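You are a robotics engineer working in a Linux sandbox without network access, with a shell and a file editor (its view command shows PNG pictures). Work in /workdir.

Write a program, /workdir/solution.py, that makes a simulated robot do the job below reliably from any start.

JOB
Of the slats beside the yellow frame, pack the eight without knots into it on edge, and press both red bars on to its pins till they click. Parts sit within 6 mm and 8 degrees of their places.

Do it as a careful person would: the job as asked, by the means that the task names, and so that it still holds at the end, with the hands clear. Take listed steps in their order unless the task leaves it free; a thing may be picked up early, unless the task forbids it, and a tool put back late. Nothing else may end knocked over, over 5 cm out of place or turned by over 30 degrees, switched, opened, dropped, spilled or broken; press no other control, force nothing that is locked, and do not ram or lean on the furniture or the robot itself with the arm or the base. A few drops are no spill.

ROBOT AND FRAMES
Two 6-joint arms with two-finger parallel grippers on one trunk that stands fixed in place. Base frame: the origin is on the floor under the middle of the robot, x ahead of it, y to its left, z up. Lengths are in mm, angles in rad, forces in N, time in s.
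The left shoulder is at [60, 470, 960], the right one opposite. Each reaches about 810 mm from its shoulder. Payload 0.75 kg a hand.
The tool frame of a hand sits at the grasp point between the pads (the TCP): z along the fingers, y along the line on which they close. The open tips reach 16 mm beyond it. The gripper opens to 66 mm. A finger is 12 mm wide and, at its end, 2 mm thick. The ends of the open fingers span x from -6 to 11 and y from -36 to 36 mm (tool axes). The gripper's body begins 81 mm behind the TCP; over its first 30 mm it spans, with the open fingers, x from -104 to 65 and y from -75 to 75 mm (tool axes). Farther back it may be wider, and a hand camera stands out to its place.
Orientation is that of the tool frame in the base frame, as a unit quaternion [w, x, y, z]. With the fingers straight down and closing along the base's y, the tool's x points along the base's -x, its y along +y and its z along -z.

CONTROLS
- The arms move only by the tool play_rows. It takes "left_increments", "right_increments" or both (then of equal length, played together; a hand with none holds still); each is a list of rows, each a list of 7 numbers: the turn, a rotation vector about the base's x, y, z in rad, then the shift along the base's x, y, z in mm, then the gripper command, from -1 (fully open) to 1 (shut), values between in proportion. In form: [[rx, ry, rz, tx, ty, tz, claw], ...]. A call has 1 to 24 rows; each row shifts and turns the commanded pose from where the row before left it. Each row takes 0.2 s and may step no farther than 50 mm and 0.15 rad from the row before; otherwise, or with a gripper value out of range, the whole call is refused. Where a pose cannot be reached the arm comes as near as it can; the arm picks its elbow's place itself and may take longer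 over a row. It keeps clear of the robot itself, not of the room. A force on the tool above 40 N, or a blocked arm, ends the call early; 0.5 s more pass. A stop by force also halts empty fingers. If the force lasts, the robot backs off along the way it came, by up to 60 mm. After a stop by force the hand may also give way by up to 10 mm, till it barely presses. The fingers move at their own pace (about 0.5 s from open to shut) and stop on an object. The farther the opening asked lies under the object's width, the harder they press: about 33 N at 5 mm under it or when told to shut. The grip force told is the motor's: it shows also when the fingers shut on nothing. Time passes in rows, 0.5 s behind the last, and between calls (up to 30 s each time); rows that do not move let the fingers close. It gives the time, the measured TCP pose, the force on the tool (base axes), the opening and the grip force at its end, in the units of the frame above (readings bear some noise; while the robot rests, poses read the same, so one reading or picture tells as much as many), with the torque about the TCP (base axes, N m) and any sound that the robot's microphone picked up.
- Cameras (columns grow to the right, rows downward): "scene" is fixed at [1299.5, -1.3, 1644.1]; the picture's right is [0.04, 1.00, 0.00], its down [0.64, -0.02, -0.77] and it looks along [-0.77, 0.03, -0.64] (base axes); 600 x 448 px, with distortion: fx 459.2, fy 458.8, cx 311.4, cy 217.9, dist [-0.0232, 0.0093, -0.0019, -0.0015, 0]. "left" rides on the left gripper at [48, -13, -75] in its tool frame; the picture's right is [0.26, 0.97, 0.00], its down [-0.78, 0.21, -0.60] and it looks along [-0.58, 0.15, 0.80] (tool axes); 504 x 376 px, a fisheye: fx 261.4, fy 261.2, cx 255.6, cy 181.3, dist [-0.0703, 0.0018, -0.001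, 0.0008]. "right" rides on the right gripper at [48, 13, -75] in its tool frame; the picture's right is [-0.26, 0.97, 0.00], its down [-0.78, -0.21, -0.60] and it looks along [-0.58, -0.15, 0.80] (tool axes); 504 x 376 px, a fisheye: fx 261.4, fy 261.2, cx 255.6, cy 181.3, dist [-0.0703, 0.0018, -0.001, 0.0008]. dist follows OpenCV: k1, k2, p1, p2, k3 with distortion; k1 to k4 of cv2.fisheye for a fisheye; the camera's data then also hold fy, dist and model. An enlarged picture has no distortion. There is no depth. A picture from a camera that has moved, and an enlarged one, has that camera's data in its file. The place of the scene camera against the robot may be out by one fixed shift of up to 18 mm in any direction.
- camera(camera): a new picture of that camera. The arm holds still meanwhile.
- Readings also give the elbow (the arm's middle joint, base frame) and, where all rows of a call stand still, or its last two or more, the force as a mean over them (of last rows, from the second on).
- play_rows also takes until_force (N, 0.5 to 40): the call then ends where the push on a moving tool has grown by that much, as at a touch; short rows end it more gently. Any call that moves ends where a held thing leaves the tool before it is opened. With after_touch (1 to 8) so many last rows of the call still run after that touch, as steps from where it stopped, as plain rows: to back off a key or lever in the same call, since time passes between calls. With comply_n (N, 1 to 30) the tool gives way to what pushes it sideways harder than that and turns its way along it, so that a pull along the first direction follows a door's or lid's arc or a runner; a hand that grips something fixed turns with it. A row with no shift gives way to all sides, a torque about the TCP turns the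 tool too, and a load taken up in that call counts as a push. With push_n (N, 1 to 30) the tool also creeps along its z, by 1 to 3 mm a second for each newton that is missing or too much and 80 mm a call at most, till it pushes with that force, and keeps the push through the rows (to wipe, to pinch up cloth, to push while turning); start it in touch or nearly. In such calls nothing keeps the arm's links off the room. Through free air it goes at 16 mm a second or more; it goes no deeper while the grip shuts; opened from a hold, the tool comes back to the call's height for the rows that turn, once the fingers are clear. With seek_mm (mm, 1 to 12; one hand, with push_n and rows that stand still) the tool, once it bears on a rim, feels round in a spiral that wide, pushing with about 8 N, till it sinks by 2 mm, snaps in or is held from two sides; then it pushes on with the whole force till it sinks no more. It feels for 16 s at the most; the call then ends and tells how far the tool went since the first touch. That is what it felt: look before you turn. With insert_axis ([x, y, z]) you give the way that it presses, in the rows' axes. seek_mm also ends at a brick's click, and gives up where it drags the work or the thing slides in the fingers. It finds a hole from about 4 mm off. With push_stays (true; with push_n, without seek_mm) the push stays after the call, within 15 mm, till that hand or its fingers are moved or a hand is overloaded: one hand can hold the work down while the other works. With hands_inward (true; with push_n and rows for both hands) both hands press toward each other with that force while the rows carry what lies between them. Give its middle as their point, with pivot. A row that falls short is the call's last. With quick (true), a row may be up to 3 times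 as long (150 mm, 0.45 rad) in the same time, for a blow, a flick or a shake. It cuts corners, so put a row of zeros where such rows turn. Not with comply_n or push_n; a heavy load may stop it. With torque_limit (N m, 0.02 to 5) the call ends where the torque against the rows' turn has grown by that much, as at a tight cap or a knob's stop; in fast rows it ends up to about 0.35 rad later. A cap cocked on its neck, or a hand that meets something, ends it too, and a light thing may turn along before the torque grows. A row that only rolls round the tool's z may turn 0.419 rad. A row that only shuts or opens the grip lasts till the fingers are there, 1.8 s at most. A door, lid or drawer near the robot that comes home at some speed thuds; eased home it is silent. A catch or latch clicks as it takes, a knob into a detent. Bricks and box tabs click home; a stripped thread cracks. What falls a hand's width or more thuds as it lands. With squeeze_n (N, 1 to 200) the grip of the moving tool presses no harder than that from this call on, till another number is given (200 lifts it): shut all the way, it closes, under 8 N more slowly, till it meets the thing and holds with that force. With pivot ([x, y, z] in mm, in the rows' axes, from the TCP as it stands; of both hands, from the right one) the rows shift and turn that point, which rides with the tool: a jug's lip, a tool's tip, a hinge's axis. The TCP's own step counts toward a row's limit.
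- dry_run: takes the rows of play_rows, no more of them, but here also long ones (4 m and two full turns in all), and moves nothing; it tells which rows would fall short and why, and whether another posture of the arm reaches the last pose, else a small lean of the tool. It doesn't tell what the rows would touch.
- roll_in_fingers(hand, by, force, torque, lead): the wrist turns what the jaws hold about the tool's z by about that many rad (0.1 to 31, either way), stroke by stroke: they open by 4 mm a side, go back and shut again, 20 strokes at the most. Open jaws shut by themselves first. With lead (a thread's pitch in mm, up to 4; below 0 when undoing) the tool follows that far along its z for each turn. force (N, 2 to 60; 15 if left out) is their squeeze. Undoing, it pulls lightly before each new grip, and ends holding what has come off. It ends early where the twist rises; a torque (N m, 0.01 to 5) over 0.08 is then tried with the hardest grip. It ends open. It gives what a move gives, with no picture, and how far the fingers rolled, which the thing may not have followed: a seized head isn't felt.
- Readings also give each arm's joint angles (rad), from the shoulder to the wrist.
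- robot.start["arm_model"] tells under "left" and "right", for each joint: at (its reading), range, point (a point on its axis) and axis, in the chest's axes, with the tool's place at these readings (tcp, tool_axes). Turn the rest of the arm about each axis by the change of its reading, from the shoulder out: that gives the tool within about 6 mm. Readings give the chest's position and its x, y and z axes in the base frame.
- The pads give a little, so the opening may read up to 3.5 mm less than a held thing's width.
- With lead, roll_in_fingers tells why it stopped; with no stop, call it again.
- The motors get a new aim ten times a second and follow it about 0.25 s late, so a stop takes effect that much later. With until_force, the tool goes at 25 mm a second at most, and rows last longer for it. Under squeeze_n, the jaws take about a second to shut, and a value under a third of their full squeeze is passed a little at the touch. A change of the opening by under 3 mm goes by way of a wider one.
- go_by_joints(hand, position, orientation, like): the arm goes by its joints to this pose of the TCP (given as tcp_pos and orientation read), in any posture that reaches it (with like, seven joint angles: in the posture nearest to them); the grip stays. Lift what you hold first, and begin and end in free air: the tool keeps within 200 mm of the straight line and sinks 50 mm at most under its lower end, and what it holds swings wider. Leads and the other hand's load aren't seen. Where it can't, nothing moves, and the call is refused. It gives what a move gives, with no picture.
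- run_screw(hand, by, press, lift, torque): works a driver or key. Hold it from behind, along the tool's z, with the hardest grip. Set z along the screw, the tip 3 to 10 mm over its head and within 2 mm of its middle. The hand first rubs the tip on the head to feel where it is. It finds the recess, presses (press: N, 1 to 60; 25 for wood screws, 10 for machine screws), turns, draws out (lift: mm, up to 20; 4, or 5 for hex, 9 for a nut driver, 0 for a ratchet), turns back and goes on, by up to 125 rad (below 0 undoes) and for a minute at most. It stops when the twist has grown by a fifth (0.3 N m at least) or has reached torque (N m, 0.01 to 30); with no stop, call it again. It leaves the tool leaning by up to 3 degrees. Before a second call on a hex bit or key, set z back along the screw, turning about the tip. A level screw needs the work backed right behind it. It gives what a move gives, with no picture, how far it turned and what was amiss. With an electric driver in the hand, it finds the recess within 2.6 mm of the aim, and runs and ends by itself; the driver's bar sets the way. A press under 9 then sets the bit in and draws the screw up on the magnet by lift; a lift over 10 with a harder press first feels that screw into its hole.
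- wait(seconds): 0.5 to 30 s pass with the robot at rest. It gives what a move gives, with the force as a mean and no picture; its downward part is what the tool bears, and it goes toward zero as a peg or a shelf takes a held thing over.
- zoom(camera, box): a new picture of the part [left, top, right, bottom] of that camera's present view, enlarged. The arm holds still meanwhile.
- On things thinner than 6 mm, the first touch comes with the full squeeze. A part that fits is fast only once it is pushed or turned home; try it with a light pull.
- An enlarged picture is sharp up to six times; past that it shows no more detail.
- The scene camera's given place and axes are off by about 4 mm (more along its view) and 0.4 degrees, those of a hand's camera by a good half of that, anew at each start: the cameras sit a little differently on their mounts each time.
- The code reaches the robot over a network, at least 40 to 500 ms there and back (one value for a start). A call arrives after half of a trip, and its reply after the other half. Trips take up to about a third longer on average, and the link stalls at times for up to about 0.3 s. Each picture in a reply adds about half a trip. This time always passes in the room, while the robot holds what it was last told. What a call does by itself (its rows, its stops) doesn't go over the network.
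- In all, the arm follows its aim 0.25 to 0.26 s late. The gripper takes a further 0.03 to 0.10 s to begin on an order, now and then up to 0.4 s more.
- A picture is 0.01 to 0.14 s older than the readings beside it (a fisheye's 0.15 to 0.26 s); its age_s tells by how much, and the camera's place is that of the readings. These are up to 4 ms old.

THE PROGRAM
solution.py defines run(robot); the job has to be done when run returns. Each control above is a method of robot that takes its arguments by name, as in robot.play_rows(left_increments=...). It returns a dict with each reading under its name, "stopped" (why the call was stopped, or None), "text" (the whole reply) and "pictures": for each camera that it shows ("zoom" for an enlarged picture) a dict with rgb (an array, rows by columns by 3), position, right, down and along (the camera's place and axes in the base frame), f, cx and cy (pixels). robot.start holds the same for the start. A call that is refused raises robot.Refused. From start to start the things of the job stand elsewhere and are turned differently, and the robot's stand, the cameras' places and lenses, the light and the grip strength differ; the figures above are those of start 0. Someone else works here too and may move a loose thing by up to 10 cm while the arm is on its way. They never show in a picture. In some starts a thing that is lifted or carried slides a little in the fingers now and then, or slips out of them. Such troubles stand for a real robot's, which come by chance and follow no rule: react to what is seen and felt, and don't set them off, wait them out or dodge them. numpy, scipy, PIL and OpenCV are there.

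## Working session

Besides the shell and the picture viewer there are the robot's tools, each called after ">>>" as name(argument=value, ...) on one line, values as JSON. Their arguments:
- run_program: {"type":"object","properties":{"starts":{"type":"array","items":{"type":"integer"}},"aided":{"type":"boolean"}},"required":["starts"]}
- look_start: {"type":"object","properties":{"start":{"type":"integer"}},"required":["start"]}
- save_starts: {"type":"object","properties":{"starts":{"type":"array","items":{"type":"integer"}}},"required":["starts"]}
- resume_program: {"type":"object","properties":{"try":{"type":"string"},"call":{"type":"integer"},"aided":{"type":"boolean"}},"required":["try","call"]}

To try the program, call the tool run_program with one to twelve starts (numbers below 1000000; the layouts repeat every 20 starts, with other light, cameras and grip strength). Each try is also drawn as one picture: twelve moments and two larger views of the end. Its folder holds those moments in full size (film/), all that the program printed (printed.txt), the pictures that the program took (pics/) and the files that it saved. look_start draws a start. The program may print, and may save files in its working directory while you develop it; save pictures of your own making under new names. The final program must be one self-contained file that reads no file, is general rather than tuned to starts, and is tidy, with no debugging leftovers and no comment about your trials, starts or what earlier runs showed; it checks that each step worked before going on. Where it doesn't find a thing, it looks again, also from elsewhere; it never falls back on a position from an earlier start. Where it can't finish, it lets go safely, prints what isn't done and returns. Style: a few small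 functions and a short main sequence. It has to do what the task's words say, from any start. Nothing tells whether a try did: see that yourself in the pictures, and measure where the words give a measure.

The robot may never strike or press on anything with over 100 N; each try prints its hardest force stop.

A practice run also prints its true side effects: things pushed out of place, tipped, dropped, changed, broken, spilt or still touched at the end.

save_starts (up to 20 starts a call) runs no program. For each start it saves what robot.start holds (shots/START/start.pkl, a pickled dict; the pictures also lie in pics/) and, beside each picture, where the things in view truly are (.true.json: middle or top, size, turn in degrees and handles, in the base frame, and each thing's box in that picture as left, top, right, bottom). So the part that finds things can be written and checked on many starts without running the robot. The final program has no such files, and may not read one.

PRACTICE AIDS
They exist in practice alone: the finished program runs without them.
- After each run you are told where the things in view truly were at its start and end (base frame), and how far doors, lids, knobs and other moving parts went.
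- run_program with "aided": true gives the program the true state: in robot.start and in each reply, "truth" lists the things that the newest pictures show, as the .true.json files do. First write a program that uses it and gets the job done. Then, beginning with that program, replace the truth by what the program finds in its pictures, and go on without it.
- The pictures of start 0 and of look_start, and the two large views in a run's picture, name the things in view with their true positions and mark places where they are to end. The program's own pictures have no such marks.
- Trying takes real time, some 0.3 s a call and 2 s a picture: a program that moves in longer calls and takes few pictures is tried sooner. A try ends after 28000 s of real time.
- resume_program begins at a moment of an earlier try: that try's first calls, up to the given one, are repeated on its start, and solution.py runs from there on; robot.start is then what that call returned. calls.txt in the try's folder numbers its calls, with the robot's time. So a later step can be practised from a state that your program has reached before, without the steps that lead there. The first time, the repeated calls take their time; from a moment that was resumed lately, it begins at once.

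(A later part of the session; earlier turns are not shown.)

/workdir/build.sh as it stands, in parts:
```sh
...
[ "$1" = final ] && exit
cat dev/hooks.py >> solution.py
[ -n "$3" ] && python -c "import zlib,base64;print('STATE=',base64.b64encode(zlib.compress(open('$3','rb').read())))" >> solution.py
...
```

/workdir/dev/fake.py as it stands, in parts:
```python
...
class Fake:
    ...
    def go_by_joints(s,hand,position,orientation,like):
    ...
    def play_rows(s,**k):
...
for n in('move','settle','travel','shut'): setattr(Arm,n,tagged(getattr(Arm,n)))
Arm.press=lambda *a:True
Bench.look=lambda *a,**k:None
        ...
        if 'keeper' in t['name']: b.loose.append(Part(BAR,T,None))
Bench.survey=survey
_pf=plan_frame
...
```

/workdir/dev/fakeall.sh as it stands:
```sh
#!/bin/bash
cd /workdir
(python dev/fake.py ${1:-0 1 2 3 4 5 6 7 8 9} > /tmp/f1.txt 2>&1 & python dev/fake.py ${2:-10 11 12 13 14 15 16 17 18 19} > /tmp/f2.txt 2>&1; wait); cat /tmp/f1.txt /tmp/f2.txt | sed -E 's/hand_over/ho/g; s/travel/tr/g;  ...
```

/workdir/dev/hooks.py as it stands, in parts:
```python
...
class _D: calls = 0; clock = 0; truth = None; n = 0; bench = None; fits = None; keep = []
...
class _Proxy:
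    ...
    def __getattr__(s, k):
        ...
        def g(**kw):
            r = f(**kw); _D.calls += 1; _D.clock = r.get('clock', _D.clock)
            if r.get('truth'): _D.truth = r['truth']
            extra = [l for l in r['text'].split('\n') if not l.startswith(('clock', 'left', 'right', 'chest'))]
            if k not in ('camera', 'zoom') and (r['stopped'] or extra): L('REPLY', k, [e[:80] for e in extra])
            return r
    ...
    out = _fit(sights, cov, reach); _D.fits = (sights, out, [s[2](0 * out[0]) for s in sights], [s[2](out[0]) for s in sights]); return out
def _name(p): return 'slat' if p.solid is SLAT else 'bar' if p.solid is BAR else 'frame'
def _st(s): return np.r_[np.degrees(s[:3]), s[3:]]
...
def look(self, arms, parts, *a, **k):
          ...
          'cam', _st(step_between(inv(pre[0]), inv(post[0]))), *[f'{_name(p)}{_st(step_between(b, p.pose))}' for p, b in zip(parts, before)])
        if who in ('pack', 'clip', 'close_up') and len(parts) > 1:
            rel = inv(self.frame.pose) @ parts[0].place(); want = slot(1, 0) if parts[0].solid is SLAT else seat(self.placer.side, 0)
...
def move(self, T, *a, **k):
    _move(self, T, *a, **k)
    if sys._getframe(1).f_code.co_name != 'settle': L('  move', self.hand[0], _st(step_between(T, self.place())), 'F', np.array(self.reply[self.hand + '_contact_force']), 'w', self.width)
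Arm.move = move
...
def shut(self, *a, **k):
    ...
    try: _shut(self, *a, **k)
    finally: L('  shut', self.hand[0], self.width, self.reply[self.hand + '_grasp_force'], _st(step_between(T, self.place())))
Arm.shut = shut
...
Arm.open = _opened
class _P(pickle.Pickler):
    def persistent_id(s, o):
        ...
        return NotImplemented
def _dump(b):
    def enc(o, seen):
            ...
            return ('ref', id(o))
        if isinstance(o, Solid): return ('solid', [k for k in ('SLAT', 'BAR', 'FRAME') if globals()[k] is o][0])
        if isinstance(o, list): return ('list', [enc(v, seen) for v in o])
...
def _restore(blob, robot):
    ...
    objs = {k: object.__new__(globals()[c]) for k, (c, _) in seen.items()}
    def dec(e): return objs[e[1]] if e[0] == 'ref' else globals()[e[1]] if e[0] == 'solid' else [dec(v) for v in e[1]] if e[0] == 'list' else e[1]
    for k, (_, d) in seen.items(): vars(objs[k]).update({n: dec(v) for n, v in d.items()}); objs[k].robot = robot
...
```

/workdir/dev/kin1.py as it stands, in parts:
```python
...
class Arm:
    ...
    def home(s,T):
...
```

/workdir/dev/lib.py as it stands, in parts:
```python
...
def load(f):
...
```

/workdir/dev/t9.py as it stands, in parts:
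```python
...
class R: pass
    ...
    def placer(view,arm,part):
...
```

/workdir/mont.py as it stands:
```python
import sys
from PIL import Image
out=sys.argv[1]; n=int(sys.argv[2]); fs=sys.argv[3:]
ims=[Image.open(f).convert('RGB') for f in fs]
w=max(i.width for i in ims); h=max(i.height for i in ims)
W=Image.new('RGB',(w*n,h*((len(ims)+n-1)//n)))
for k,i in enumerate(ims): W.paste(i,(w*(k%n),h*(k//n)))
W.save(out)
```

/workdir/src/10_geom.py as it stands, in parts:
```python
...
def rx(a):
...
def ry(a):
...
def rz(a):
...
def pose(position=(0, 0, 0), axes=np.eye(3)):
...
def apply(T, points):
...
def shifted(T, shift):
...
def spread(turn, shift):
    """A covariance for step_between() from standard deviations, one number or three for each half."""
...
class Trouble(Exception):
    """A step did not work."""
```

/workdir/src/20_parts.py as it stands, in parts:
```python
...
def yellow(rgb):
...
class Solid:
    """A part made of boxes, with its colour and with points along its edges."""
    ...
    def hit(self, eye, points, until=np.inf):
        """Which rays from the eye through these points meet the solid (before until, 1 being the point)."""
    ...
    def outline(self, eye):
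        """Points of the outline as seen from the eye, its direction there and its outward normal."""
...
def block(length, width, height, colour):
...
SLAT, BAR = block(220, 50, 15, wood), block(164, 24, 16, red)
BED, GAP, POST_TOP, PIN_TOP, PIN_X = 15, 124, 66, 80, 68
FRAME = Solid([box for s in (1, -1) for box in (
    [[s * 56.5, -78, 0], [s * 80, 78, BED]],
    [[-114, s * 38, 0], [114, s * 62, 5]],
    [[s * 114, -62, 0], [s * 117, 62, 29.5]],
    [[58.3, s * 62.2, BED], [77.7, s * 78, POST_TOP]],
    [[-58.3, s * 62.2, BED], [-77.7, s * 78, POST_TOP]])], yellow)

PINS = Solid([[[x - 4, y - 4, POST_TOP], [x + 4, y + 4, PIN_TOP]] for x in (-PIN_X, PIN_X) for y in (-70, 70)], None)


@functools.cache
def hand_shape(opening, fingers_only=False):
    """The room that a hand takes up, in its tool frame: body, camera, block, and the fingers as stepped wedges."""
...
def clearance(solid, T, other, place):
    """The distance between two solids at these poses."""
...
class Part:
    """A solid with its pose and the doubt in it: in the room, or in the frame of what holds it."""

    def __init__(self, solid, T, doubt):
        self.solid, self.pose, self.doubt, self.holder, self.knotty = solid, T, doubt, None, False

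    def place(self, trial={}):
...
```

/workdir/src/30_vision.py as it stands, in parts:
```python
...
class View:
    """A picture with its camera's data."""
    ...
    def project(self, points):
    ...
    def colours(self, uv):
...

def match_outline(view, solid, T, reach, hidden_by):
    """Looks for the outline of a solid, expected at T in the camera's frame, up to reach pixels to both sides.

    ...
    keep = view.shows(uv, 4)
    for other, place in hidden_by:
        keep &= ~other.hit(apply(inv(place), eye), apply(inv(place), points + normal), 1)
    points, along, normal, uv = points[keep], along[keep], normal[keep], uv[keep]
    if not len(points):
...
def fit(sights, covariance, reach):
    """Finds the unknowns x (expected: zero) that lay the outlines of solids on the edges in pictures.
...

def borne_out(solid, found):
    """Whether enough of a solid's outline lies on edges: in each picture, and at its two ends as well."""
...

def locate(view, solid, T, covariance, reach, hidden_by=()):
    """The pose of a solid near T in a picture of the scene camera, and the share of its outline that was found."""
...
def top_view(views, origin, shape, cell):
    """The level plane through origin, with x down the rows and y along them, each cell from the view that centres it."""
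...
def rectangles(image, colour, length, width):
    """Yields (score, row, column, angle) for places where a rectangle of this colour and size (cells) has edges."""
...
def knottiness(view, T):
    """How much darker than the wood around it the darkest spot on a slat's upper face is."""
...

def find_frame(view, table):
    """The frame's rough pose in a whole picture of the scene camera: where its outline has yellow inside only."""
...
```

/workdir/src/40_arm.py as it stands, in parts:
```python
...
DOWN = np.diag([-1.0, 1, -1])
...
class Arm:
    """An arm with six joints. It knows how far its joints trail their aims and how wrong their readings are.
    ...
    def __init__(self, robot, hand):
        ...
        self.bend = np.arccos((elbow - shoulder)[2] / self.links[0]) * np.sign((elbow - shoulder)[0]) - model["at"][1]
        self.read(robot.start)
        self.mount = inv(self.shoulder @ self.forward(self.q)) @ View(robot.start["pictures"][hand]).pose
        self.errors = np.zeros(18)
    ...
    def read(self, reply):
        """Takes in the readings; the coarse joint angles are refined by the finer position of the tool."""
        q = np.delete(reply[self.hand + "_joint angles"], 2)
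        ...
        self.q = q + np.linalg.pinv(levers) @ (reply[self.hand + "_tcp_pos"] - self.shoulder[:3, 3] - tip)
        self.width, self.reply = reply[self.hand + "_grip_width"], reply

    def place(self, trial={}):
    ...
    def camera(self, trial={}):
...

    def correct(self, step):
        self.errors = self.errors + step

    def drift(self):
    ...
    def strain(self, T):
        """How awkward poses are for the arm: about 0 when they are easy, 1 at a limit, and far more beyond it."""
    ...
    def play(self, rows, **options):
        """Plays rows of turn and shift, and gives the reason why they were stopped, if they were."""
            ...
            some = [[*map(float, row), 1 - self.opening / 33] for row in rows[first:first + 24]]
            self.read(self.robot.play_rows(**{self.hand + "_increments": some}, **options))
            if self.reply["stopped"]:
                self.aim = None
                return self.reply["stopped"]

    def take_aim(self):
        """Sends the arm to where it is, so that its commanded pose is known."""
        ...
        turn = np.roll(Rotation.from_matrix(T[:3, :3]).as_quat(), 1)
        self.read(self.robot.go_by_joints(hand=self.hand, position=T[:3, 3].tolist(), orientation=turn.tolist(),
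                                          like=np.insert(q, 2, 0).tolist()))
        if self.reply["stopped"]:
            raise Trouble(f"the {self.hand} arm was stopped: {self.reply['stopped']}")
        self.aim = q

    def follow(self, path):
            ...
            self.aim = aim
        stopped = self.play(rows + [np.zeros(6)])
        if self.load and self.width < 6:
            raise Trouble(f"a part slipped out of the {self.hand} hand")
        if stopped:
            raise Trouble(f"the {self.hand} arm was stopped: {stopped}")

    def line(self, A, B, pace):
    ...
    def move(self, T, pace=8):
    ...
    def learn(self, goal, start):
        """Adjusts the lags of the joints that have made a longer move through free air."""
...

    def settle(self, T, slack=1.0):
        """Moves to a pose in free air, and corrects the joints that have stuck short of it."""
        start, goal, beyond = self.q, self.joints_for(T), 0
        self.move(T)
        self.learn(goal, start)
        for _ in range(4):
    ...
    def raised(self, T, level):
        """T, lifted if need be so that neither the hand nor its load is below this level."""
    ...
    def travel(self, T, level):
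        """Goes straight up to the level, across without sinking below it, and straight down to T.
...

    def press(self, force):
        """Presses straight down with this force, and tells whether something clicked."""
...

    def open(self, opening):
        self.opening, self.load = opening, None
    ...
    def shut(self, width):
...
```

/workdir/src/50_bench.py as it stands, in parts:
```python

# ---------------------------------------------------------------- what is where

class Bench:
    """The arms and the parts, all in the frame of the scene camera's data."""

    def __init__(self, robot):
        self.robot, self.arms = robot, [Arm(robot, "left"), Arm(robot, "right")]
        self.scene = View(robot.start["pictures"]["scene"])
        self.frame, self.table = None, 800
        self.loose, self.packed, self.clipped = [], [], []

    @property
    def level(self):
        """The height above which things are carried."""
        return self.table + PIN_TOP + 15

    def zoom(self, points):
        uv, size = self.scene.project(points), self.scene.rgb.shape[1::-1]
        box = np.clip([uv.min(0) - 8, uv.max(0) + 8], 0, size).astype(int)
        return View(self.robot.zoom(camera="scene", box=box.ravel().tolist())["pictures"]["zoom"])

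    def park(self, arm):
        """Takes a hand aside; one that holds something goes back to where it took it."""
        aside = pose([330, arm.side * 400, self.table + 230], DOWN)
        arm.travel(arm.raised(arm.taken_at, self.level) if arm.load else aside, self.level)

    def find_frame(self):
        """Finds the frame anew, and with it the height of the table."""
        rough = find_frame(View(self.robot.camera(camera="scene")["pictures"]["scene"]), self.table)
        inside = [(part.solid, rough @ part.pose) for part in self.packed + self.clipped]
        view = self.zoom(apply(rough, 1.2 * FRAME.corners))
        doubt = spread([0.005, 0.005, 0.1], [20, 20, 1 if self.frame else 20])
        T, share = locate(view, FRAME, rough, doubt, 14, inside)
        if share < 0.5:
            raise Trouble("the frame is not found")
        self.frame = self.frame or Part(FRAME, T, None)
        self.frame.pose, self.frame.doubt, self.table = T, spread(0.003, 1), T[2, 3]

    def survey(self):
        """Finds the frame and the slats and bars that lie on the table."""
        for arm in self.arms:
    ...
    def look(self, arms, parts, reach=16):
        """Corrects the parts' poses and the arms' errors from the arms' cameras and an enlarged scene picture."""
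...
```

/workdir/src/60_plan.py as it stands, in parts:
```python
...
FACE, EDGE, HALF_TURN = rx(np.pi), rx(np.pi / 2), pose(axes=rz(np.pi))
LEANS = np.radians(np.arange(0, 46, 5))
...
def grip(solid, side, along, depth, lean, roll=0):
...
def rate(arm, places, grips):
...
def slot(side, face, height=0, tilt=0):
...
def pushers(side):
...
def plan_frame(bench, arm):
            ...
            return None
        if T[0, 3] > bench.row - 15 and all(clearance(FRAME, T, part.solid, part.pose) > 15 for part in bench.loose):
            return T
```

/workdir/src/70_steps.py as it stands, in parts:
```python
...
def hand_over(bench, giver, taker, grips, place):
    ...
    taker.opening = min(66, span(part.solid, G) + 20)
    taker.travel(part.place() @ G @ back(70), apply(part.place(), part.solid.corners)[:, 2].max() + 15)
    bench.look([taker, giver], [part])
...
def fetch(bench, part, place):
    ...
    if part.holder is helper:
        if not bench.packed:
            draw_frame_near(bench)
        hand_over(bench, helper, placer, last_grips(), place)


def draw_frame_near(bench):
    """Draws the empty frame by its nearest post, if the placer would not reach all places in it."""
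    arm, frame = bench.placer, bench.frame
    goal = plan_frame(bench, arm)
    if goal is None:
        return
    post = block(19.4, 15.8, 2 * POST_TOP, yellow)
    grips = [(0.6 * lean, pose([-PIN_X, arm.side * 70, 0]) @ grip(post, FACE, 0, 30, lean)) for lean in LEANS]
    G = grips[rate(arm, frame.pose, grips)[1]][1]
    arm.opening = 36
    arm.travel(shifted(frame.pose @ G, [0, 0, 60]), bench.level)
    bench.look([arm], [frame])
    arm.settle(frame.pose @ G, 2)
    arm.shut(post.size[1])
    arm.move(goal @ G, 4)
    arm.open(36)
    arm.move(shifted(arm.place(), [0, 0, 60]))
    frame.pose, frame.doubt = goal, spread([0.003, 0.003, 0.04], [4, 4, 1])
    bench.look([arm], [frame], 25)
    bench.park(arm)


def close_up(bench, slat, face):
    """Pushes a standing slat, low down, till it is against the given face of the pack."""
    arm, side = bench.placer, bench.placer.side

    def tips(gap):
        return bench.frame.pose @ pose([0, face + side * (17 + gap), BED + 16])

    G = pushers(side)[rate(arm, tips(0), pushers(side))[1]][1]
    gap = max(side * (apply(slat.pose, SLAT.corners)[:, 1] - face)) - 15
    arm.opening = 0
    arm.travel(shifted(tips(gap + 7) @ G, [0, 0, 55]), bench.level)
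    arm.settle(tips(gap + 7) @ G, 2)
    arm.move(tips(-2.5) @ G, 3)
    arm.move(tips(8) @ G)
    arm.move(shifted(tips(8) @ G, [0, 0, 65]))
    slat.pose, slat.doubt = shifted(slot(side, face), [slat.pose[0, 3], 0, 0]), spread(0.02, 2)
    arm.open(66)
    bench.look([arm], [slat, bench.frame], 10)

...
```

```bash
cd /workdir && grep -E "survey" runs/012_start7/log.txt | head -3; awk '$1>=586 && $1<=591' runs/012_start7/log.txt | cut -c1-100; python - <<'E'
import re,glob,numpy as np
np.set_printoptions(precision=1,suppress=True,linewidth=200)
num=lambda s:np.array(list(map(float,s.split())))
for f in sorted(glob.glob('runs/012_*/log.txt')):
    L=open(f).read().split('\n'); out=[]
    for i,l in enumerate(L):
        if ' close_up ' in l and 'look' in l:
            fr=num(re.search(r'frame\[([^]]*)\]',l)[1]); mv=[x for x in L[i-6:i] if ' move ' in x][0]; e=num(re.search(r'\[([^]]*)\]',mv)[1]); s=1 if 'move l' in mv else -1
            out.append(f'{s*e[4]:.1f}/{-s*fr[4]:.1f}')
    print(f[9:-8],*out)
E
python mont.py pics/a.png 1 runs/012_start7/look074.jpg
```

```text
  14   13.8 survey [8, 2, 2] [523.1 102.6 813.2] 0.2
 587 1187.9 survey [3, 2, 2] [481.7 159.9 812.9] 2.0
 610 1253.5 survey [3, 2, 2] [481.6 159.8 812.6] 2.0
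 587 1187.9    odd cle[489.0, 134.0, 847.0]/2.0/90
 587 1187.9 survey [3, 2, 2] [481.7 159.9 812.9] 2.0
 587 1187.9 == pack 6
 587 1187.9 == pick 6 left
 591 1231.7 look074 pick l 0/0 33/38 ends 0/5 cam [  0.    0.   -0.    0.  -11.6  -1.4] slat[0. 0. 0
 591 1231.7 TROUBLE pick a part is not where it was expected
start1 2.0/-0.0 2.7/0.0 2.6/-0.1 1.9/-0.0 1.6/-0.0 1.7/0.0 1.5/-0.1
start10 2.4/0.0 2.3/0.0 1.7/-0.0 1.9/-0.0 2.4/0.0 2.3/0.0 2.5/0.0
start11 4.0/-0.0 3.4/0.0 3.8/0.1 3.6/0.0 3.6/0.0 3.1/0.0 3.2/-0.0
start12 3.7/-0.0 2.9/0.0 2.3/-0.0 2.4/-0.0 2.3/-0.0 2.0/0.0 2.4/0.0
start3 2.5/-0.0 3.3/-0.0 2.2/-0.0 2.5/-0.1 2.1/-0.0 2.0/0.0 2.1/-0.0
start4 2.3/0.0 1.8/0.1 2.0/0.0 1.8/0.1 1.9/0.0 1.9/0.0 2.3/-0.0
start7 2.5/-0.1 2.5/-0.0 2.1/-0.1 3.6/0.0 2.3/0.1 2.3/0.0
start8 2.3/-0.1 1.4/-0.0 1.3/0.0 2.0/0.0 1.5/0.0 1.1/0.0 0.7/0.1
```

View /workdir/pics/a.png

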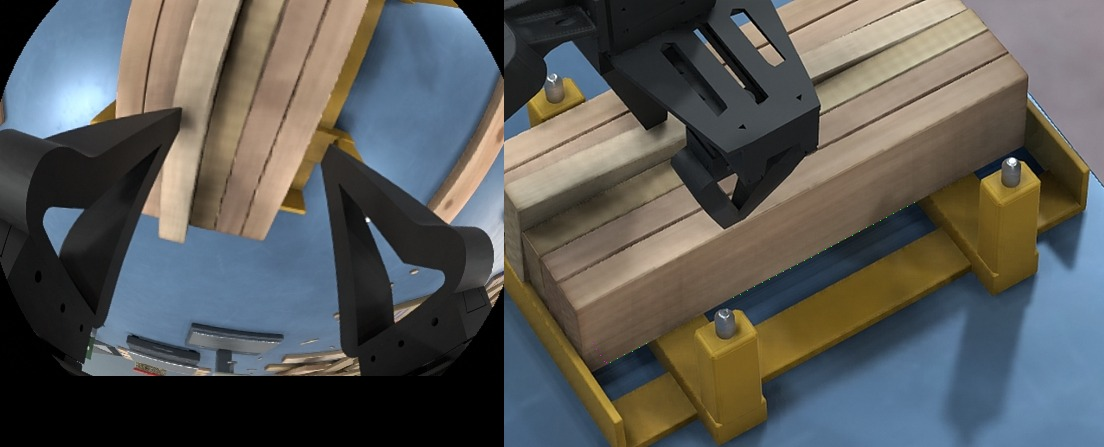

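```bash
cd /workdir && cat > dev/framemoves.py <<'E'
import re,glob,sys,numpy as np
num=lambda s:np.array(list(map(float,s.split())))
for f in sorted(glob.glob(f'runs/{sys.argv[1]}_*/log.txt')):
    out=[]; step=''
    for l in open(f):
        if '== pack' in l or '== clip' in l: step=l.split()[4]; k=0
        m=re.search(r'look(\d+) (\w+) .*frame\[([^]]*)\]',l)
        if m and m[2]!='calibrate':
            fr=num(m[3]); k+=1
            if np.hypot(*fr[3:5])>0.8 or abs(fr[2])>0.4: out.append(f'{m[2][:4]}{step}.{k}({fr[3]:.0f},{fr[4]:.0f},{fr[2]:.1f})')
    print(f[9:-8],*out)
E
python dev/framemoves.py 012; awk '/== draw/{f=1} f&&n++<9' runs/012_start11/log.txt | cut -c1-150
```

```text
start1 pack1.3(1,-3,0.6) pack2.3(1,-2,0.4) pack5.3(1,-1,0.1)
start10 draw0.2(-3,-10,-2.4) pack1.3(1,-2,0.4) pack3.3(1,-2,0.5) pack4.3(1,-1,0.1) pack6.3(1,-1,-0.0)
start11 draw0.2(-13,19,4.9) pack1.3(0,2,-0.3) pack2.3(1,4,-1.2) pack4.3(1,2,-0.3) pack5.3(0,1,-0.2) pack6.3(1,2,-0.3)
start12 draw0.2(-0,6,2.1) pack1.3(1,2,-0.4) pack2.3(1,2,-0.1) pack3.3(1,2,-0.1) pack4.3(1,2,-0.1) pack5.3(1,2,-0.1)
start3 draw0.2(-18,-22,-7.4) pack1.3(0,-1,0.3) pack2.3(0,-1,0.2) pack3.3(0,-1,0.1) pack4.3(1,-2,0.1)
start4 pack1.3(0,-1,0.3) pack2.3(1,-1,0.1) pack3.3(1,-2,0.1) pack4.3(0,-2,-0.2) pack5.3(1,-2,0.0) pack6.3(1,-3,-0.6)
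start7 draw0.2(-6,-13,-3.2) pack1.3(1,-2,0.4) pack2.3(0,-1,0.2) pack3.3(2,-4,-0.3) pack4.3(1,-2,-0.8) pack5.3(0,-1,-0.2)
start8
  72  175.2 == draw_frame_near 0
  76  185.6 look012 draw_frame_near r 380/454 404/476 ends 71/77 cam [ 0.1 -0.  -0.3  0.2  0.1  1.3] frame[-0.  0.  0. -0. -0. -0.]
  77  189.8   settle r 1 [ 0.   0.  -0.  -0.9 -1.1 -0.2]
  78  191.1   shut r 15.7 33.2 [-0.  -0.1  0.2 -0.2  0.7 -1.1]
  79  196.1   move r [-0.2 -0.2  3.8 -8.9 14.4  0. ] F [ 8.2 12.8 -8. ] w 15.8
  80  197.1   open r 36.3 [  0.4   0.1  -3.3   6.8 -10.3   1.5]
  81  199.8   move r [ 0.4 -0.1 -0.3  2.  -2.2  0.7] F [ 1.1  0.7 -4.2] w 35.8
  83  199.8 look013 draw_frame_near r 356/414 395/468 ends 75/79 cam [ -0.    0.1  -5.    6.4 -14.5  -0.4] frame[ -0.    0.    4.9 -13.3  19.1  -0.1]
  85  210.9 == hand_over 0 left right
```

```bash
cd /workdir && cat > dev/slides.py <<'E'
import re,glob,sys,numpy as np
num=lambda s:np.array(list(map(float,s.split())))
for f in sorted(glob.glob(f'runs/{sys.argv[1]}_*/log.txt')):
    out=[]; kind=None; acc=np.zeros(6)
    def flush():
        if kind and np.hypot(acc[3],acc[5])>3.5 or abs(acc[1])>3: out.append(f'{kind}{np.hypot(acc[3],acc[5]):.0f}/{acc[1]:.0f}')
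    step=''
    for l in open(f):
        if '== ' in l: step=l.split()[3]
        m=re.search(r'shut [lr] ([\d.]+)',l)
        if m and step!='draw_frame_near': flush(); acc=np.zeros(6); kind='T' if step=='pick' else 'E' if float(m[1])<20 else 'R'
        if ' open ' in l and step in('pack','clip','hand_over') and kind and acc.any(): flush(); kind=None; acc=np.zeros(6)
        if 'slipped' in l: out.append(f'{kind}OUT'); kind=None
        m=re.search(r'look\d+ (hand_over|pack|clip) .*?(slat|bar)\[([^]]*)\]',l)
        if m and kind: acc=acc+num(m[3])
    print(f[9:-8],*out)
E
python dev/slides.py 012; grep -E "look.*(pack|clip|close_up)" runs/012_start4/log.txt | sed -n '1,4p;29,40p' | sed -E 's/cam.*//' | cut -c13-
```

```text
start1 E7/0 T5/-4 TOUT T5/0 TOUT R4/0
start10
start11 E4/-0
start12 E4/-0 T4/-0
start3 T7/-0
start4
start7 T5/-3 E6/2 E4/1 TOUT TOUT
start8 R4/-1 R4/-0 R5/-1
look014 pack l 41/42 85/88 161/200 497/565 ends 18/20 56/63 
look015 pack l 44/44 78/87 133/180 361/416 ends 18/20 44/46 
look016 pack l 152/161 80/88 354/397 365/423 ends 28/31 70/72 
look017 close_up l 104/104 93/98 362/394 342/412 ends 40/43 77/82 
look083 pack l 59/63 127/133 24/33 267/292 ends 32/32 45/48 
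look084 pack l 54/57 121/132 28/37 250/286 ends 30/32 45/48 
look085 pack l 53/56 49/51 35/44 228/243 ends 20/20 45/48 
look086 pack l 183/184 71/71 155/164 251/274 ends 32/32 51/54 
look090 clip l 71/71 81/85 37/61 185/214 ends 27/28 49/68 
look091 clip l 69/69 77/80 28/50 190/212 ends 24/27 44/57 
look092 clip l 137/138 105/108 35/55 190/209 ends 34/38 48/69 
look098 clip l 69/69 84/88 0/0 223/245 ends 28/31 45/48 
look099 clip l 70/70 84/87 0/3 214/226 ends 28/31 45/45 
look100 clip l 137/138 111/113 0/0 200/215 ends 35/38 44/45 
```

```bash
cd /workdir && cp -r src /tmp/src_012 && python - <<'E'
p='src/30_vision.py'; s=open(p).read()
s=s.replace('''    for other, place in hidden_by:
        keep &= ~other.hit(apply(inv(place), eye), apply(inv(place), points + normal), 1)
''','''    keep &= in_sight(eye, points + 2 * normal, hidden_by) & in_sight(eye, points - 2 * normal, hidden_by)
''')
s=s.replace('''def match_outline(''','''def in_sight(eye, points, hidden_by):
    """Which points none of these solids, given as (solid, pose), hides from the eye."""
    free = np.ones(len(points), bool)
    for solid, place in hidden_by:
        free &= ~solid.hit(apply(inv(place), eye), apply(inv(place), points), 1)
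    return free


def match_outline(''')
a=s.index('def borne_out'); b=s.index('def locate(')
s=s[:a]+'''def borne_out(solid, found, strictly):
    """Whether enough of a solid's outline lies on edges; strictly, also in each picture and at its two ends."""
    points, on_edge = (np.concatenate(column) for column in zip(*found))
    groups = [on_edge, on_edge[np.abs(points[:, 0]) > solid.size[0] / 2 - 1], *(some for _, some in found)]
    enough = [group.sum() > 0.45 * len(group) - 6 for group in groups]
    return len(on_edge) > 40 and all(enough) if strictly else enough[0]


'''+s[b:]
a=s.index('def find_frame')
s=s[:a]+'''def find_frame(view, table, inside):
    """The frame's rough pose in a whole picture of the scene camera: where its outline has yellow inside only."""
    origin, cell = np.array([150, -500, table + 10]), 4
    mask = yellow(top_view([view], origin, (150, 250), cell))
    row, column = np.unravel_index(cv2.blur(mask, (45, 55)).argmax(), mask.shape)
    centre = origin + [cell * row, cell * column, -10]
    shifts = np.array(list(itertools.product(range(-100, 101, 4), range(-60, 61, 4), [0])))[:, None]
    guesses = []
    for angle in np.radians(np.arange(-90, 90, 4)):
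        T = pose(centre, rz(angle))
        eye = apply(inv(T), view.pose[:3, 3])
        points, _, normal = FRAME.outline(eye)
        some = np.flatnonzero(in_sight(eye, points - 3 * normal, inside))[::3]
        inner, outer = (yellow(view.colours(view.project(apply(T, (points + s * normal)[some]) + shifts))) for s in (-3, 4))
        score = (inner - outer).mean(1)
        guesses.append((score.max(), angle, *shifts[score.argmax(), 0]))
    _, angle, *shift = max(guesses)
    return pose(centre + shift, rz(angle))
'''
open(p,'w').write(s)

p='src/20_parts.py'; s=open(p).read()
s=s.replace('''    def __init__(self, solid, T, doubt):
        self.solid, self.pose, self.doubt, self.holder, self.knotty = solid, T, doubt, None, False
''','''    def __init__(self, solid, T, doubt, holder=None):
        self.solid, self.pose, self.doubt, self.holder, self.knotty = solid, T, doubt, holder, False
''')
s=s.replace('''    def correct(self, step):
        self.pose''','''    def corners(self):
        return apply(self.place(), self.solid.corners)

    def correct(self, step):
        self.pose''')
s=s.replace('''yellow)

PINS''','''yellow)
PINS''')
open(p,'w').write(s)

p='src/40_arm.py'; s=open(p).read()
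s=s.replace('''        self.width, self.reply = reply[self.hand + "_grip_width"], reply
''','''        self.width = reply[self.hand + "_grip_width"]
        self.clicked |= any(line.startswith("heard") and ("snap" in line or "click" in line)
                            for line in reply.get("text", "").splitlines())
        return reply.get("stopped")
''')
s=s.replace('''        self.read(robot.start)
''','''        self.clicked, self.calibrated = False, False
        self.read(robot.start)
''')
s=s.replace('''        """Takes in the readings; the coarse joint angles are refined by the finer position of the tool."""''','''        """Takes in a reply and gives its reason for a stop. The tool's position refines the coarse joint angles."""''')
s=s.replace('''            self.read(self.robot.play_rows(**{self.hand + "_increments": some}, **options))
            if self.reply["stopped"]:
                self.aim = None
                return self.reply["stopped"]
''','''            stopped = self.read(self.robot.play_rows(**{self.hand + "_increments": some}, **options))
            if stopped:
                self.aim = None
                return stopped
''')
s=s.replace('''        self.read(self.robot.go_by_joints(hand=self.hand, position=T[:3, 3].tolist(), orientation=turn.tolist(),
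                                          like=np.insert(q, 2, 0).tolist()))
        if self.reply["stopped"]:
            raise Trouble(f"the {self.hand} arm was stopped: {self.reply['stopped']}")
''','''        self.check(self.read(self.robot.go_by_joints(hand=self.hand, position=T[:3, 3].tolist(),
                                                     orientation=turn.tolist(), like=np.insert(q, 2, 0).tolist())))
''')
s=s.replace('''        stopped = self.play(rows + [np.zeros(6)])
        if self.load and self.width < 6:
            raise Trouble(f"a part slipped out of the {self.hand} hand")
        if stopped:
            raise Trouble(f"the {self.hand} arm was stopped: {stopped}")
''','''        self.check(self.play(rows + [np.zeros(6)]))
''')
s=s.replace('''    def take_aim(self):''','''    def check(self, stopped):
        if self.load and (self.width < 6 or "left the tool" in (stopped or "")):
            self.load = None
            raise Trouble(f"a part slipped out of the {self.hand} hand")
        if stopped:
            raise Trouble(f"the {self.hand} arm was stopped: {stopped}")

    def take_aim(self):''')
a=s.index('    def press('); b=s.index('    def open(')
s=s[:a]+'''    def press(self, force, **options):
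        """Presses straight down with this force."""
        self.play([np.zeros(6)] * 8, push_n=force, insert_axis=[0, 0, -1], **options)
        self.aim = None

    def withdraw(self):
        """Lifts a load straight up or draws the empty hand back, wherever it is aimed."""
        way = [0, 0, 1] if self.load else -self.place()[:3, 2]
        self.play([np.r_[0, 0, 0, way] * 8] * 7)
        self.aim = None

'''+s[b:]
open(p,'w').write(s)

open('src/50_bench.py','w').write('''

# ---------------------------------------------------------------- what is where

class Bench:
    """The arms and the parts, all in the frame of the scene camera's data."""

    def __init__(self, robot):
        self.robot, self.arms = robot, [Arm(robot, "left"), Arm(robot, "right")]
        self.scene = View(robot.start["pictures"]["scene"])
        self.table, self.row, self.placer, self.helper = 800, None, None, None
        self.frame, self.pack = None, None
        self.loose, self.packed, self.clipped = [], [], []

    @property
    def level(self):
        """The height above which things are carried."""
        return self.table + PIN_TOP + 15

    @property
    def built(self):
        """The frame and what is in and on it."""
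        return [part for part in (self.frame, self.pack, *self.clipped) if part]

    def set_packed(self, slats):
        """Notes which slats stand in the frame; together they are one solid."""
        boxes = [apply(slat.pose, SLAT.boxes[0]) for slat in slats]
        self.packed = slats
        self.pack = Part(Solid(boxes, wood), np.eye(4), spread(0.001, 0.3), self.frame) if slats else None

    def miss(self, part, place):
        """How far a part's corners are at most from this place in the frame, along each of the frame's axes."""
        return np.abs(apply(inv(self.frame.pose), part.corners()) - apply(place, part.solid.corners)).max(0)

    def zoom(self, points):
        uv, size = self.scene.project(points), self.scene.rgb.shape[1::-1]
        box = np.clip([uv.min(0) - 8, uv.max(0) + 8], 0, size).astype(int)
        return View(self.robot.zoom(camera="scene", box=box.ravel().tolist())["pictures"]["zoom"])

    def park(self, arm):
        """Takes a hand aside; one that holds something goes back to where it took it."""
        aside = pose([330, arm.side * 400, self.table + 230], DOWN)
        arm.travel(arm.raised(arm.taken_at, self.level) if arm.load else aside, self.level)

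    def find_frame(self):
        """Finds the frame anew, and with it the height of the table."""
        inside = [(part.solid, part.pose) for part in self.built[1:]]
        rough = find_frame(View(self.robot.camera(camera="scene")["pictures"]["scene"]), self.table, inside)
        view = self.zoom(apply(rough, 1.2 * FRAME.corners))
        doubt = spread([0.005, 0.005, 0.1], [20, 20, 1 if self.frame else 20])
        T, share = locate(view, FRAME, rough, doubt, 14, [(solid, rough @ place) for solid, place in inside])
        if share < 0.45:
            raise Trouble("the frame is not found")
        self.frame = self.frame or Part(FRAME, T, None)
        self.frame.pose, self.frame.doubt, self.table = T, spread(0.003, 1), T[2, 3]

    def find_loose(self):
        """Finds the slats and bars that lie flat on the table."""
        centre = self.frame.pose[:3, 3] * [1, 0, 1]
        views = [self.zoom(centre + [[x, y + dy, 15] for x in (-260, 180) for dy in (-150, 150)])
                 for y in range(-650, 651, 260)]
        origin = centre + [-300, -800, 15]
        image = top_view(views, origin, (280, 800), 2)
        built = [(part.solid, part.place()) for part in self.built]
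        self.loose = []
        for solid in SLAT, BAR:
            for score, row, column, angle in rectangles(image, solid.colour, *(solid.size[:2] // 2).astype(int)):
                T = pose(origin + [2 * row, 2 * column, -solid.size[2] / 2], rz(angle))
                view = min(views, key=lambda view: norm(view.project(T[:3, 3]) / view.rgb.shape[1::-1] - 0.5))
                T, share = locate(view, solid, T, spread([0.002, 0.002, 0.05], [5, 5, 1]), 6, built)
                part = Part(solid, T, spread([0.003, 0.003, 0.01], 1))
                part.knotty = solid is SLAT and knottiness(view, T) > 0.23
                taken = [(FOOTPRINT, self.frame.pose), *((one.solid, one.pose) for one in self.loose)]
                if all(clearance(solid, T, *one) > -3 for one in taken) and (share > 0.6 or part.knotty and score > 28):
                    self.loose.append(part)

    def survey(self):
        """Takes the hands aside and finds the parts. The arm on the frame's side is to place them."""
        for arm in sorted(self.arms, key=lambda arm: bool(arm.load)):
            self.park(arm)
        self.find_frame()
        if not any(arm.load for arm in self.arms):
            self.find_loose()
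        if self.loose and not self.placer:
            self.row = np.median([part.pose[0, 3] for part in self.loose])
            self.helper, self.placer = sorted(self.arms, key=lambda arm: arm.side * self.frame.pose[1, 3])

    def look(self, arms, parts, reach=16):
        """Corrects the parts' poses and the arms' errors from the arms' cameras and an enlarged scene picture."""
        eyes = [(View(self.robot.camera(camera=arm.hand)["pictures"][arm.hand]), arm) for arm in arms]
        eyes.append((self.zoom(np.vstack([part.corners() for part in parts])), None))
        unknowns = list(dict.fromkeys([*parts, *arms, *(part.holder for part in parts if part.holder)]))
        cuts = np.cumsum([len(thing.doubt) for thing in unknowns])[:-1]

        def sight(view, arm, part):
            def place(x):
                trial = dict(zip(unknowns, np.split(x, cuts)))
                return inv(arm.camera(trial) if arm else view.pose) @ part.place(trial)
            shapes = [(one.solid, one) for one in {*self.built, *parts} - {part}]
            shapes += [(hand_shape(round(one.width), one is arm), one) for one in self.arms]
            return view, part.solid, place, [(solid, inv(part.place()) @ one.place()) for solid, one in shapes]

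        sights = [sight(view, arm, part) for part in parts for view, arm in eyes]
        doubt = block_diag(*(thing.doubt + thing.drift() for thing in unknowns))
        for widen in (1, 2.5):
            x, covariance, found = fit(sights, doubt * widen ** 2, reach * widen)
            if all(borne_out(part.solid, found[i * len(eyes):][:len(eyes)], i == 0) for i, part in enumerate(parts)):
                break
        else:
            raise Trouble("a part is not where it was expected")
        for thing, index in zip(unknowns, np.split(np.arange(len(x)), cuts)):
            thing.correct(x[index])
            thing.doubt = covariance[np.ix_(index, index)]

    def calibrate(self, arm):
        """Looks at the frame with the hand turned in different ways, which shows the arm's errors."""
        way = self.frame.pose[:3, 3] - arm.shoulder[:3, 3]
        heading = rz(np.arctan2(way[1], way[0]))
        for back, lean, roll, reach in (170, 0.1, 0, 50), (130, 0.5, 1.3, 25), (60, 0.6, 2.5, 25):
            axes = heading @ ry(-lean) @ rz(-arm.side * roll) @ DOWN
            spots = [pose(self.frame.pose[:3, 3] + heading @ [-back - more, 0, 125], axes) for more in range(0, 300, 20)]
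            arm.travel(next((T for T in spots if arm.strain(T) < 1), spots[-1]), self.level)
            self.look([arm], [self.frame], reach)
        self.park(arm)
        arm.calibrated = True
''')

p='src/20_parts.py'; s=open(p).read()
s=s.replace('''for y in (-70, 70)], None)
''','''for y in (-70, 70)], None)
FOOTPRINT = Solid([[[-117, -62, -20], [117, 62, 40]], [[-80, -78, -20], [80, 78, 40]]], None)
''')
open(p,'w').write(s)

p='src/60_plan.py'; s=open(p).read()
s=s.replace("bench.row - 15","bench.row - 22")
open(p,'w').write(s)

p='src/70_steps.py'; s=open(p).read()
s=s.replace("apply(part.place(), part.solid.corners)[:, 2].max() + 15","part.corners()[:, 2].max() + 15")
s=s.replace('''        if not bench.packed:
            draw_frame_near(bench)
''','''        for _ in range(2):
            if not bench.packed or len(bench.packed) < 7 and min(cost for cost, _ in last_grips()) > 5:
                draw_frame_near(bench)
''')
a=s.index('def draw_frame_near')
s=s[:a]+'''def draw_frame_near(bench):
    """Draws the frame by its nearest post, if the placer would not reach all places in it."""
    arm, frame = bench.placer, bench.frame
    goal = plan_frame(bench, arm)
    if goal is None:
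        return
    post = block(19.4, 15.8, 2 * POST_TOP, yellow)
    grips = [(0.6 * lean, pose([-PIN_X, arm.side * 70, 0]) @ grip(post, FACE, 0, 30, lean)) for lean in LEANS]
    G = grips[rate(arm, frame.pose, grips)[1]][1]
    arm.opening = 36
    arm.travel(shifted(frame.pose @ G, [0, 0, 60]), bench.level)
    bench.look([arm], bench.built)
    arm.settle(frame.pose @ G, 2)
    arm.shut(post.size[1])
    arm.settle(goal @ G, 3, 4)
    arm.take_aim()
    arm.open(36)
    arm.move(shifted(arm.place(), [0, 0, 60]))
    frame.pose, frame.doubt = goal, spread([0.003, 0.003, 0.04], [5, 5, 1])
    bench.look([arm], bench.built, 25)
    bench.park(arm)


def guide(bench, slat, face):
    """Gives the tool's pose that holds the slat at a gap from this face of the pack, at a height and a tilt."""
    side = bench.placer.side
    return lambda gap, height, tilt=0: bench.frame.pose @ slot(side, face + side * gap, height, tilt) @ inv(slat.pose)


def let_go(bench, slat, place):
    """Opens the fingers from a slat that is to stand at this place in the frame, and sees that it does."""
    arm = bench.placer
    arm.open(20)
    slat.holder, slat.pose, slat.doubt = bench.frame, place, spread(0.02, 2)
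    arm.move(shifted(arm.place(), [0, 0, 50]), 5)
    arm.open(66)
    bench.look([arm], [slat, *bench.built], 10)
    if bench.miss(slat, place)[2] > 6:
        raise Trouble("a slat does not stand on the frame's bed")


def stand(bench, slat, face):
    """Stands a slat on the frame's bed, with room for a finger between it and the pack."""
    arm, tool = bench.placer, guide(bench, slat, face)
    place = slot(arm.side, face + arm.side * 15)
    fetch(bench, slat, place)
    arm.travel(tool(10, 76), bench.level)
    bench.look([arm], [slat, *bench.built])
    arm.settle(tool(10, 60), 2)
    arm.move(tool(12, 26))
    bench.look([arm], [slat, *bench.built], 6)
    arm.settle(tool(14, 19))
    arm.settle(tool(15, 0), 1, 4)
    bench.look([arm], [slat, *bench.built], 6)
    if bench.miss(slat, place)[2] > 7:
        raise Trouble("a slat does not go down into the frame")
    let_go(bench, slat, place)


def close_up(bench, slat, face):
    """Pushes a standing slat, low down, till it is against this face of the pack."""
    arm, side = bench.placer, bench.placer.side

    def tips(gap):
        return bench.frame.pose @ pose([0, face + side * (17 + gap), BED + 16])

    G = pushers(side)[rate(arm, tips(0), pushers(side))[1]][1]
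    for beyond in 2.5, 4, 5.5:
        gap = bench.miss(slat, slot(side, face))[1]
        arm.opening = 0
        arm.travel(shifted(tips(gap + 8) @ G, [0, 0, 55]), bench.level)
        arm.settle(tips(gap + 8) @ G, 2)
        arm.move(tips(-beyond) @ G, 3)
        arm.move(tips(8) @ G)
        arm.move(shifted(tips(8) @ G, [0, 0, 65]))
        slat.pose, slat.doubt = shifted(slot(side, face), [slat.pose[0, 3], 0, 0]), spread(0.02, 2)
        arm.open(66)
        bench.look([arm], [slat, *bench.built], 10)
        if bench.miss(slat, slot(side, face))[1] < 3.5:
            return


def tuck_in(bench, slat, face):
    """Puts the last slat into the gap: tilted, so that one edge goes in first, then upright, and lets it slide home."""
    arm, tool, tilt = bench.placer, guide(bench, slat, face), -0.33
    fetch(bench, slat, slot(arm.side, face, 30, tilt))
    arm.travel(tool(4, 76, tilt), bench.level)
    bench.look([arm], [slat, *bench.built])
    arm.settle(tool(4, 58, tilt))
    bench.look([arm], [slat, *bench.built], 6)
    arm.settle(tool(5, 55, tilt))
    arm.move(tool(5, 44, tilt), 3)
    arm.move(tool(0, 44, tilt), 2)
    arm.move(tool(0.5, 38, tilt / 2), 3)
    bench.look([arm], [slat, *bench.built], 6)
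    if bench.miss(slat, slot(arm.side, face, 38, tilt / 2))[2] > 9:
        raise Trouble("the last slat does not go into the gap")
    height = 28 - apply(inv(slat.pose), [[-6, 0, 16], [6, 0, 16]])[:, 1].min()
    arm.move(tool(2, height), 4)
    bench.look([arm], [slat, *bench.built], 6)
    arm.settle(tool(2, height))
    let_go(bench, slat, slot(arm.side, face + arm.side * 2))


def pack(bench, slat):
    """Adds a slat to the pack, which grows from the far side of the frame toward the placer."""
    side = bench.placer.side
    face = side * (15 * len(bench.packed) - GAP / 2)
    if len(bench.packed) < 7:
        stand(bench, slat, face)
        close_up(bench, slat, face)
    else:
        tuck_in(bench, slat, face)
    slat.pose = pose(slat.pose[:3, 3] * [1, 1, 0] + [0, 0, BED + 25.5], rx(np.pi / 2))
    bench.set_packed([*bench.packed, slat])
    bench.park(bench.placer)


def clip(bench, bar):
    """Sets a bar on the far pins, or else on the near ones, and presses it till it clicks."""
    arm, side = bench.placer, bench.placer.side
    x = -PIN_X if bench.clipped else PIN_X
    fetch(bench, bar, seat(side, x))

    def tool(height):
        return bench.frame.pose @ seat(side, x, height) @ inv(bar.pose)

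    arm.travel(tool(34), bench.level)
    bench.look([arm], [bar, *bench.built])
    arm.settle(tool(19))
    bench.look([arm], [bar, *bench.built], 6)
    arm.settle(tool(17), 0.7)
    arm.clicked = False
    arm.move(tool(4), 3)
    for force, options in (10, {}), (12, {"seek_mm": 5}), (20, {}):
        if not arm.clicked:
            arm.press(force, **options)
    if not arm.clicked:
        raise Trouble("a bar does not click")
    arm.open(40)
    bar.holder, bar.pose, bar.doubt = bench.frame, seat(side, x), spread(0.003, 0.5)
    bench.clipped.append(bar)
    arm.withdraw()
    bench.park(arm)


def next_part(bench, solid):
    """The part that is in a hand, or else the one of this kind that lies nearest to the frame."""
    wanted = [arm.load for arm in bench.arms if arm.load]
    wanted = wanted or [part for part in bench.loose if part.solid is solid and not part.knotty]
    if not wanted:
        raise Trouble(f"no more {'slats without knots' if solid is SLAT else 'bars'} are found")
    return min(wanted, key=lambda part: abs(part.pose[1, 3] - bench.frame.pose[1, 3] - 30 * bench.placer.side))


def clear_hands(bench):
    """Takes the hands out of whatever they were at."""
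    for arm in sorted(bench.arms, key=lambda arm: bool(arm.load)):
        if not arm.load:
            arm.open(min(66, max(arm.width + 6, 20)))
        arm.withdraw()


def run(robot):
    bench = Bench(robot)
    for attempt in range(8):
        try:
            if attempt:
                clear_hands(bench)
            bench.survey()
            for arm in bench.arms:
                if not arm.calibrated:
                    bench.calibrate(arm)
            while len(bench.packed) < 8:
                pack(bench, next_part(bench, SLAT))
            while len(bench.clipped) < 2:
                clip(bench, next_part(bench, BAR))
            return
        except (Trouble, robot.Refused) as trouble:
            print(trouble)
'''
open(p,'w').write(s)

p='src/40_arm.py'; s=open(p).read()
s=s.replace("def settle(self, T, slack=1.0):","def settle(self, T, slack=1.0, pace=8):").replace("""        self.move(T)
        self.learn(goal, start)""","""        self.move(T, pace)
        self.learn(goal, start)""").replace('"""Moves to a pose in free air, and corrects','"""Moves to a pose, and corrects')
open(p,'w').write(s)

p='dev/hooks.py'; s=open(p).read()
s=s.replace("            if r.get('truth'): _D.truth = r['truth']\n","            if r.get('truth'): _D.truth = r['truth']\n            _D.reply = r\n")
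s=s.replace("np.array(self.reply[self.hand + '_contact_force'])","np.array(_D.reply[self.hand + '_contact_force'])").replace("self.reply[self.hand + '_grasp_force']","_D.reply[self.hand + '_grasp_force']")
s=s.replace("'bar' if p.solid is BAR else 'frame'","'bar' if p.solid is BAR else 'frame' if p.solid is FRAME else 'pack'")
s=s.replace("if who in ('pack', 'clip', 'close_up') and","if who in ('stand', 'let_go', 'tuck_in', 'clip', 'close_up') and")
s=s.replace("""        if isinstance(o, Solid): return ('solid', [k for k in ('SLAT', 'BAR', 'FRAME') if globals()[k] is o][0])""","""        if isinstance(o, Solid): return ([('solid', k) for k in ('SLAT', 'BAR', 'FRAME') if globals()[k] is o] + [('pack', o.boxes)])[0]""")
s=s.replace("globals()[e[1]] if e[0] == 'solid' else","globals()[e[1]] if e[0] == 'solid' else Solid(e[1], wood) if e[0] == 'pack' else")
a=s.index("class _P(pickle"); b=s.index("def _dump")
s=s[:a]+'''_follow = Arm.follow; _jl = open('joints.txt', 'w', buffering=1)
def follow(self, path):
    q0, r0 = self.q, self.rising; who = sys._getframe(1).f_code.co_name; _follow(self, path)
    print(_D.calls, self.side, int(who == 'settle'), int(bool(self.load)), *np.round(np.r_[q0, path[-1], self.q, self.aim, self.rising, r0], 4), file=_jl)
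Arm.follow = follow
'''+s[b:]
open(p,'w').write(s)
p='dev/fake.py'; s=open(p).read()
s=s.replace("Arm.press=lambda *a:True","def _press(a,*x,**k): a.clicked=True\nArm.press=_press\nBench.miss=lambda *a:np.zeros(3)\nFake.Refused=KeyError")
s=s.replace("Bench.survey=survey","_sv=Bench.survey\ndef sv(b):\n    survey(b); b.row=np.median([p.pose[0,3] for p in b.loose]); b.helper,b.placer=sorted(b.arms,key=lambda a:a.side*b.frame.pose[1,3])\nBench.survey=sv")
open(p,'w').write(s)
E
grep -h "snap" runs/012_start[134]/log.txt | head -4; grep -B2 "snap" runs/012_start3/log.txt | cut -c1-100; dev/fakeall.sh "3 7" "11 13"
cat > dev/t13.py <<'E'
exec(open('dev/lib.py').read())
fs=sorted(glob.glob('runs/012_start10/pics/*.png'))[-3:]; print(fs)
v=View(load([f for f in fs if 'scene' in f][-1][:-4])); z=View(load([f for f in fs if 'zoom' in f][-1][:-4]))
inside=[(Solid([[[-110,-62+15*k,15.5],[110,-47+15*k,65.5]] for k in range(8)],wood),np.eye(4)),(BAR,seat(1,68))]
tab=float(open('runs/012_start10/log.txt').read().split('survey')[1].split('[')[2].split(']')[0].split()[2])
t=time.time(); T=find_frame(v,tab,inside); print(T[:3,3],np.degrees(heading(T)),time.time()-t)
T,sh=locate(z,FRAME,T,spread([0.005,0.005,0.1],[20,20,1]),14,[(s,T@p) for s,p in inside]); print(T[:3,3],np.degrees(heading(T)),sh)
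E
python dev/t13.py
```

```text
 659 1280.0 REPLY play_rows ['heard: snap']
 741 1428.3 REPLY play_rows ['heard: snap']
 652 1379.5 REPLY play_rows ['heard: snap']
 715 1494.9 REPLY play_rows ['heard: snap']
 650 1374.8   settle l 5 [-0.  -0.4  0.2  0.7 -0.3  2.1]
 651 1377.1   move l [ 0.1 -0.2  0.1 -0.6  0.4 -0.6] F [ 3.1 -0.8  3.2] w 22.8
 652 1379.5 REPLY play_rows ['heard: snap']
--
 713 1490.3   settle l 5 [ 0.2  0.   0.2  0.   0.4 -0.3]
 714 1492.5   move l [-0.5 -0.4  0.2  1.2  0.2  2.3] F [ 1.6 -0.9  2.7] w 23.0
 715 1494.9 REPLY play_rows ['heard: snap']
3 1063 87 strain=-0.46@ho0.s q2=0.85@ho0.s hf=11@cu4.m edge=-83@clip8.m high=-178@ho0.tr hh=22@ho0.m hl=29@draw0.shut meet 123 228 
7 1045 64 strain=-0.4@cal0.tr q2=0.8@cal0.tr hf=11@take0.shut hh=22@ho8.m edge=-79@clip8.m high=-165@stand2.tr hl=37@ho4.tr meet 196 277 
11 1081 84 strain=-0.94@stand0.tr q2=0.55@stand0.tr hf=5.94@cu0.s edge=-78@clip8.m high=-221@stand0.tr hh=10@ho3.m hl=24@draw0.s meet 96 174 
13 1051 66 strain=-0.5@ho7.s q2=0.82@stand2.tr hf=9.72@take0.shut edge=-83@clip8.m high=-179@ho1.tr hh=16@ho0.m hl=14@draw0.shut meet 100 204 
['runs/012_start10/pics/677_scene.png', 'runs/012_start10/pics/687_scene.png', 'runs/012_start10/pics/688_zoom.png']
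[690.  188.  823.1] 14.0 5.615992546081543
[689.7 178.8 823.1] 6.680010205190032 0.24736842105263157
```

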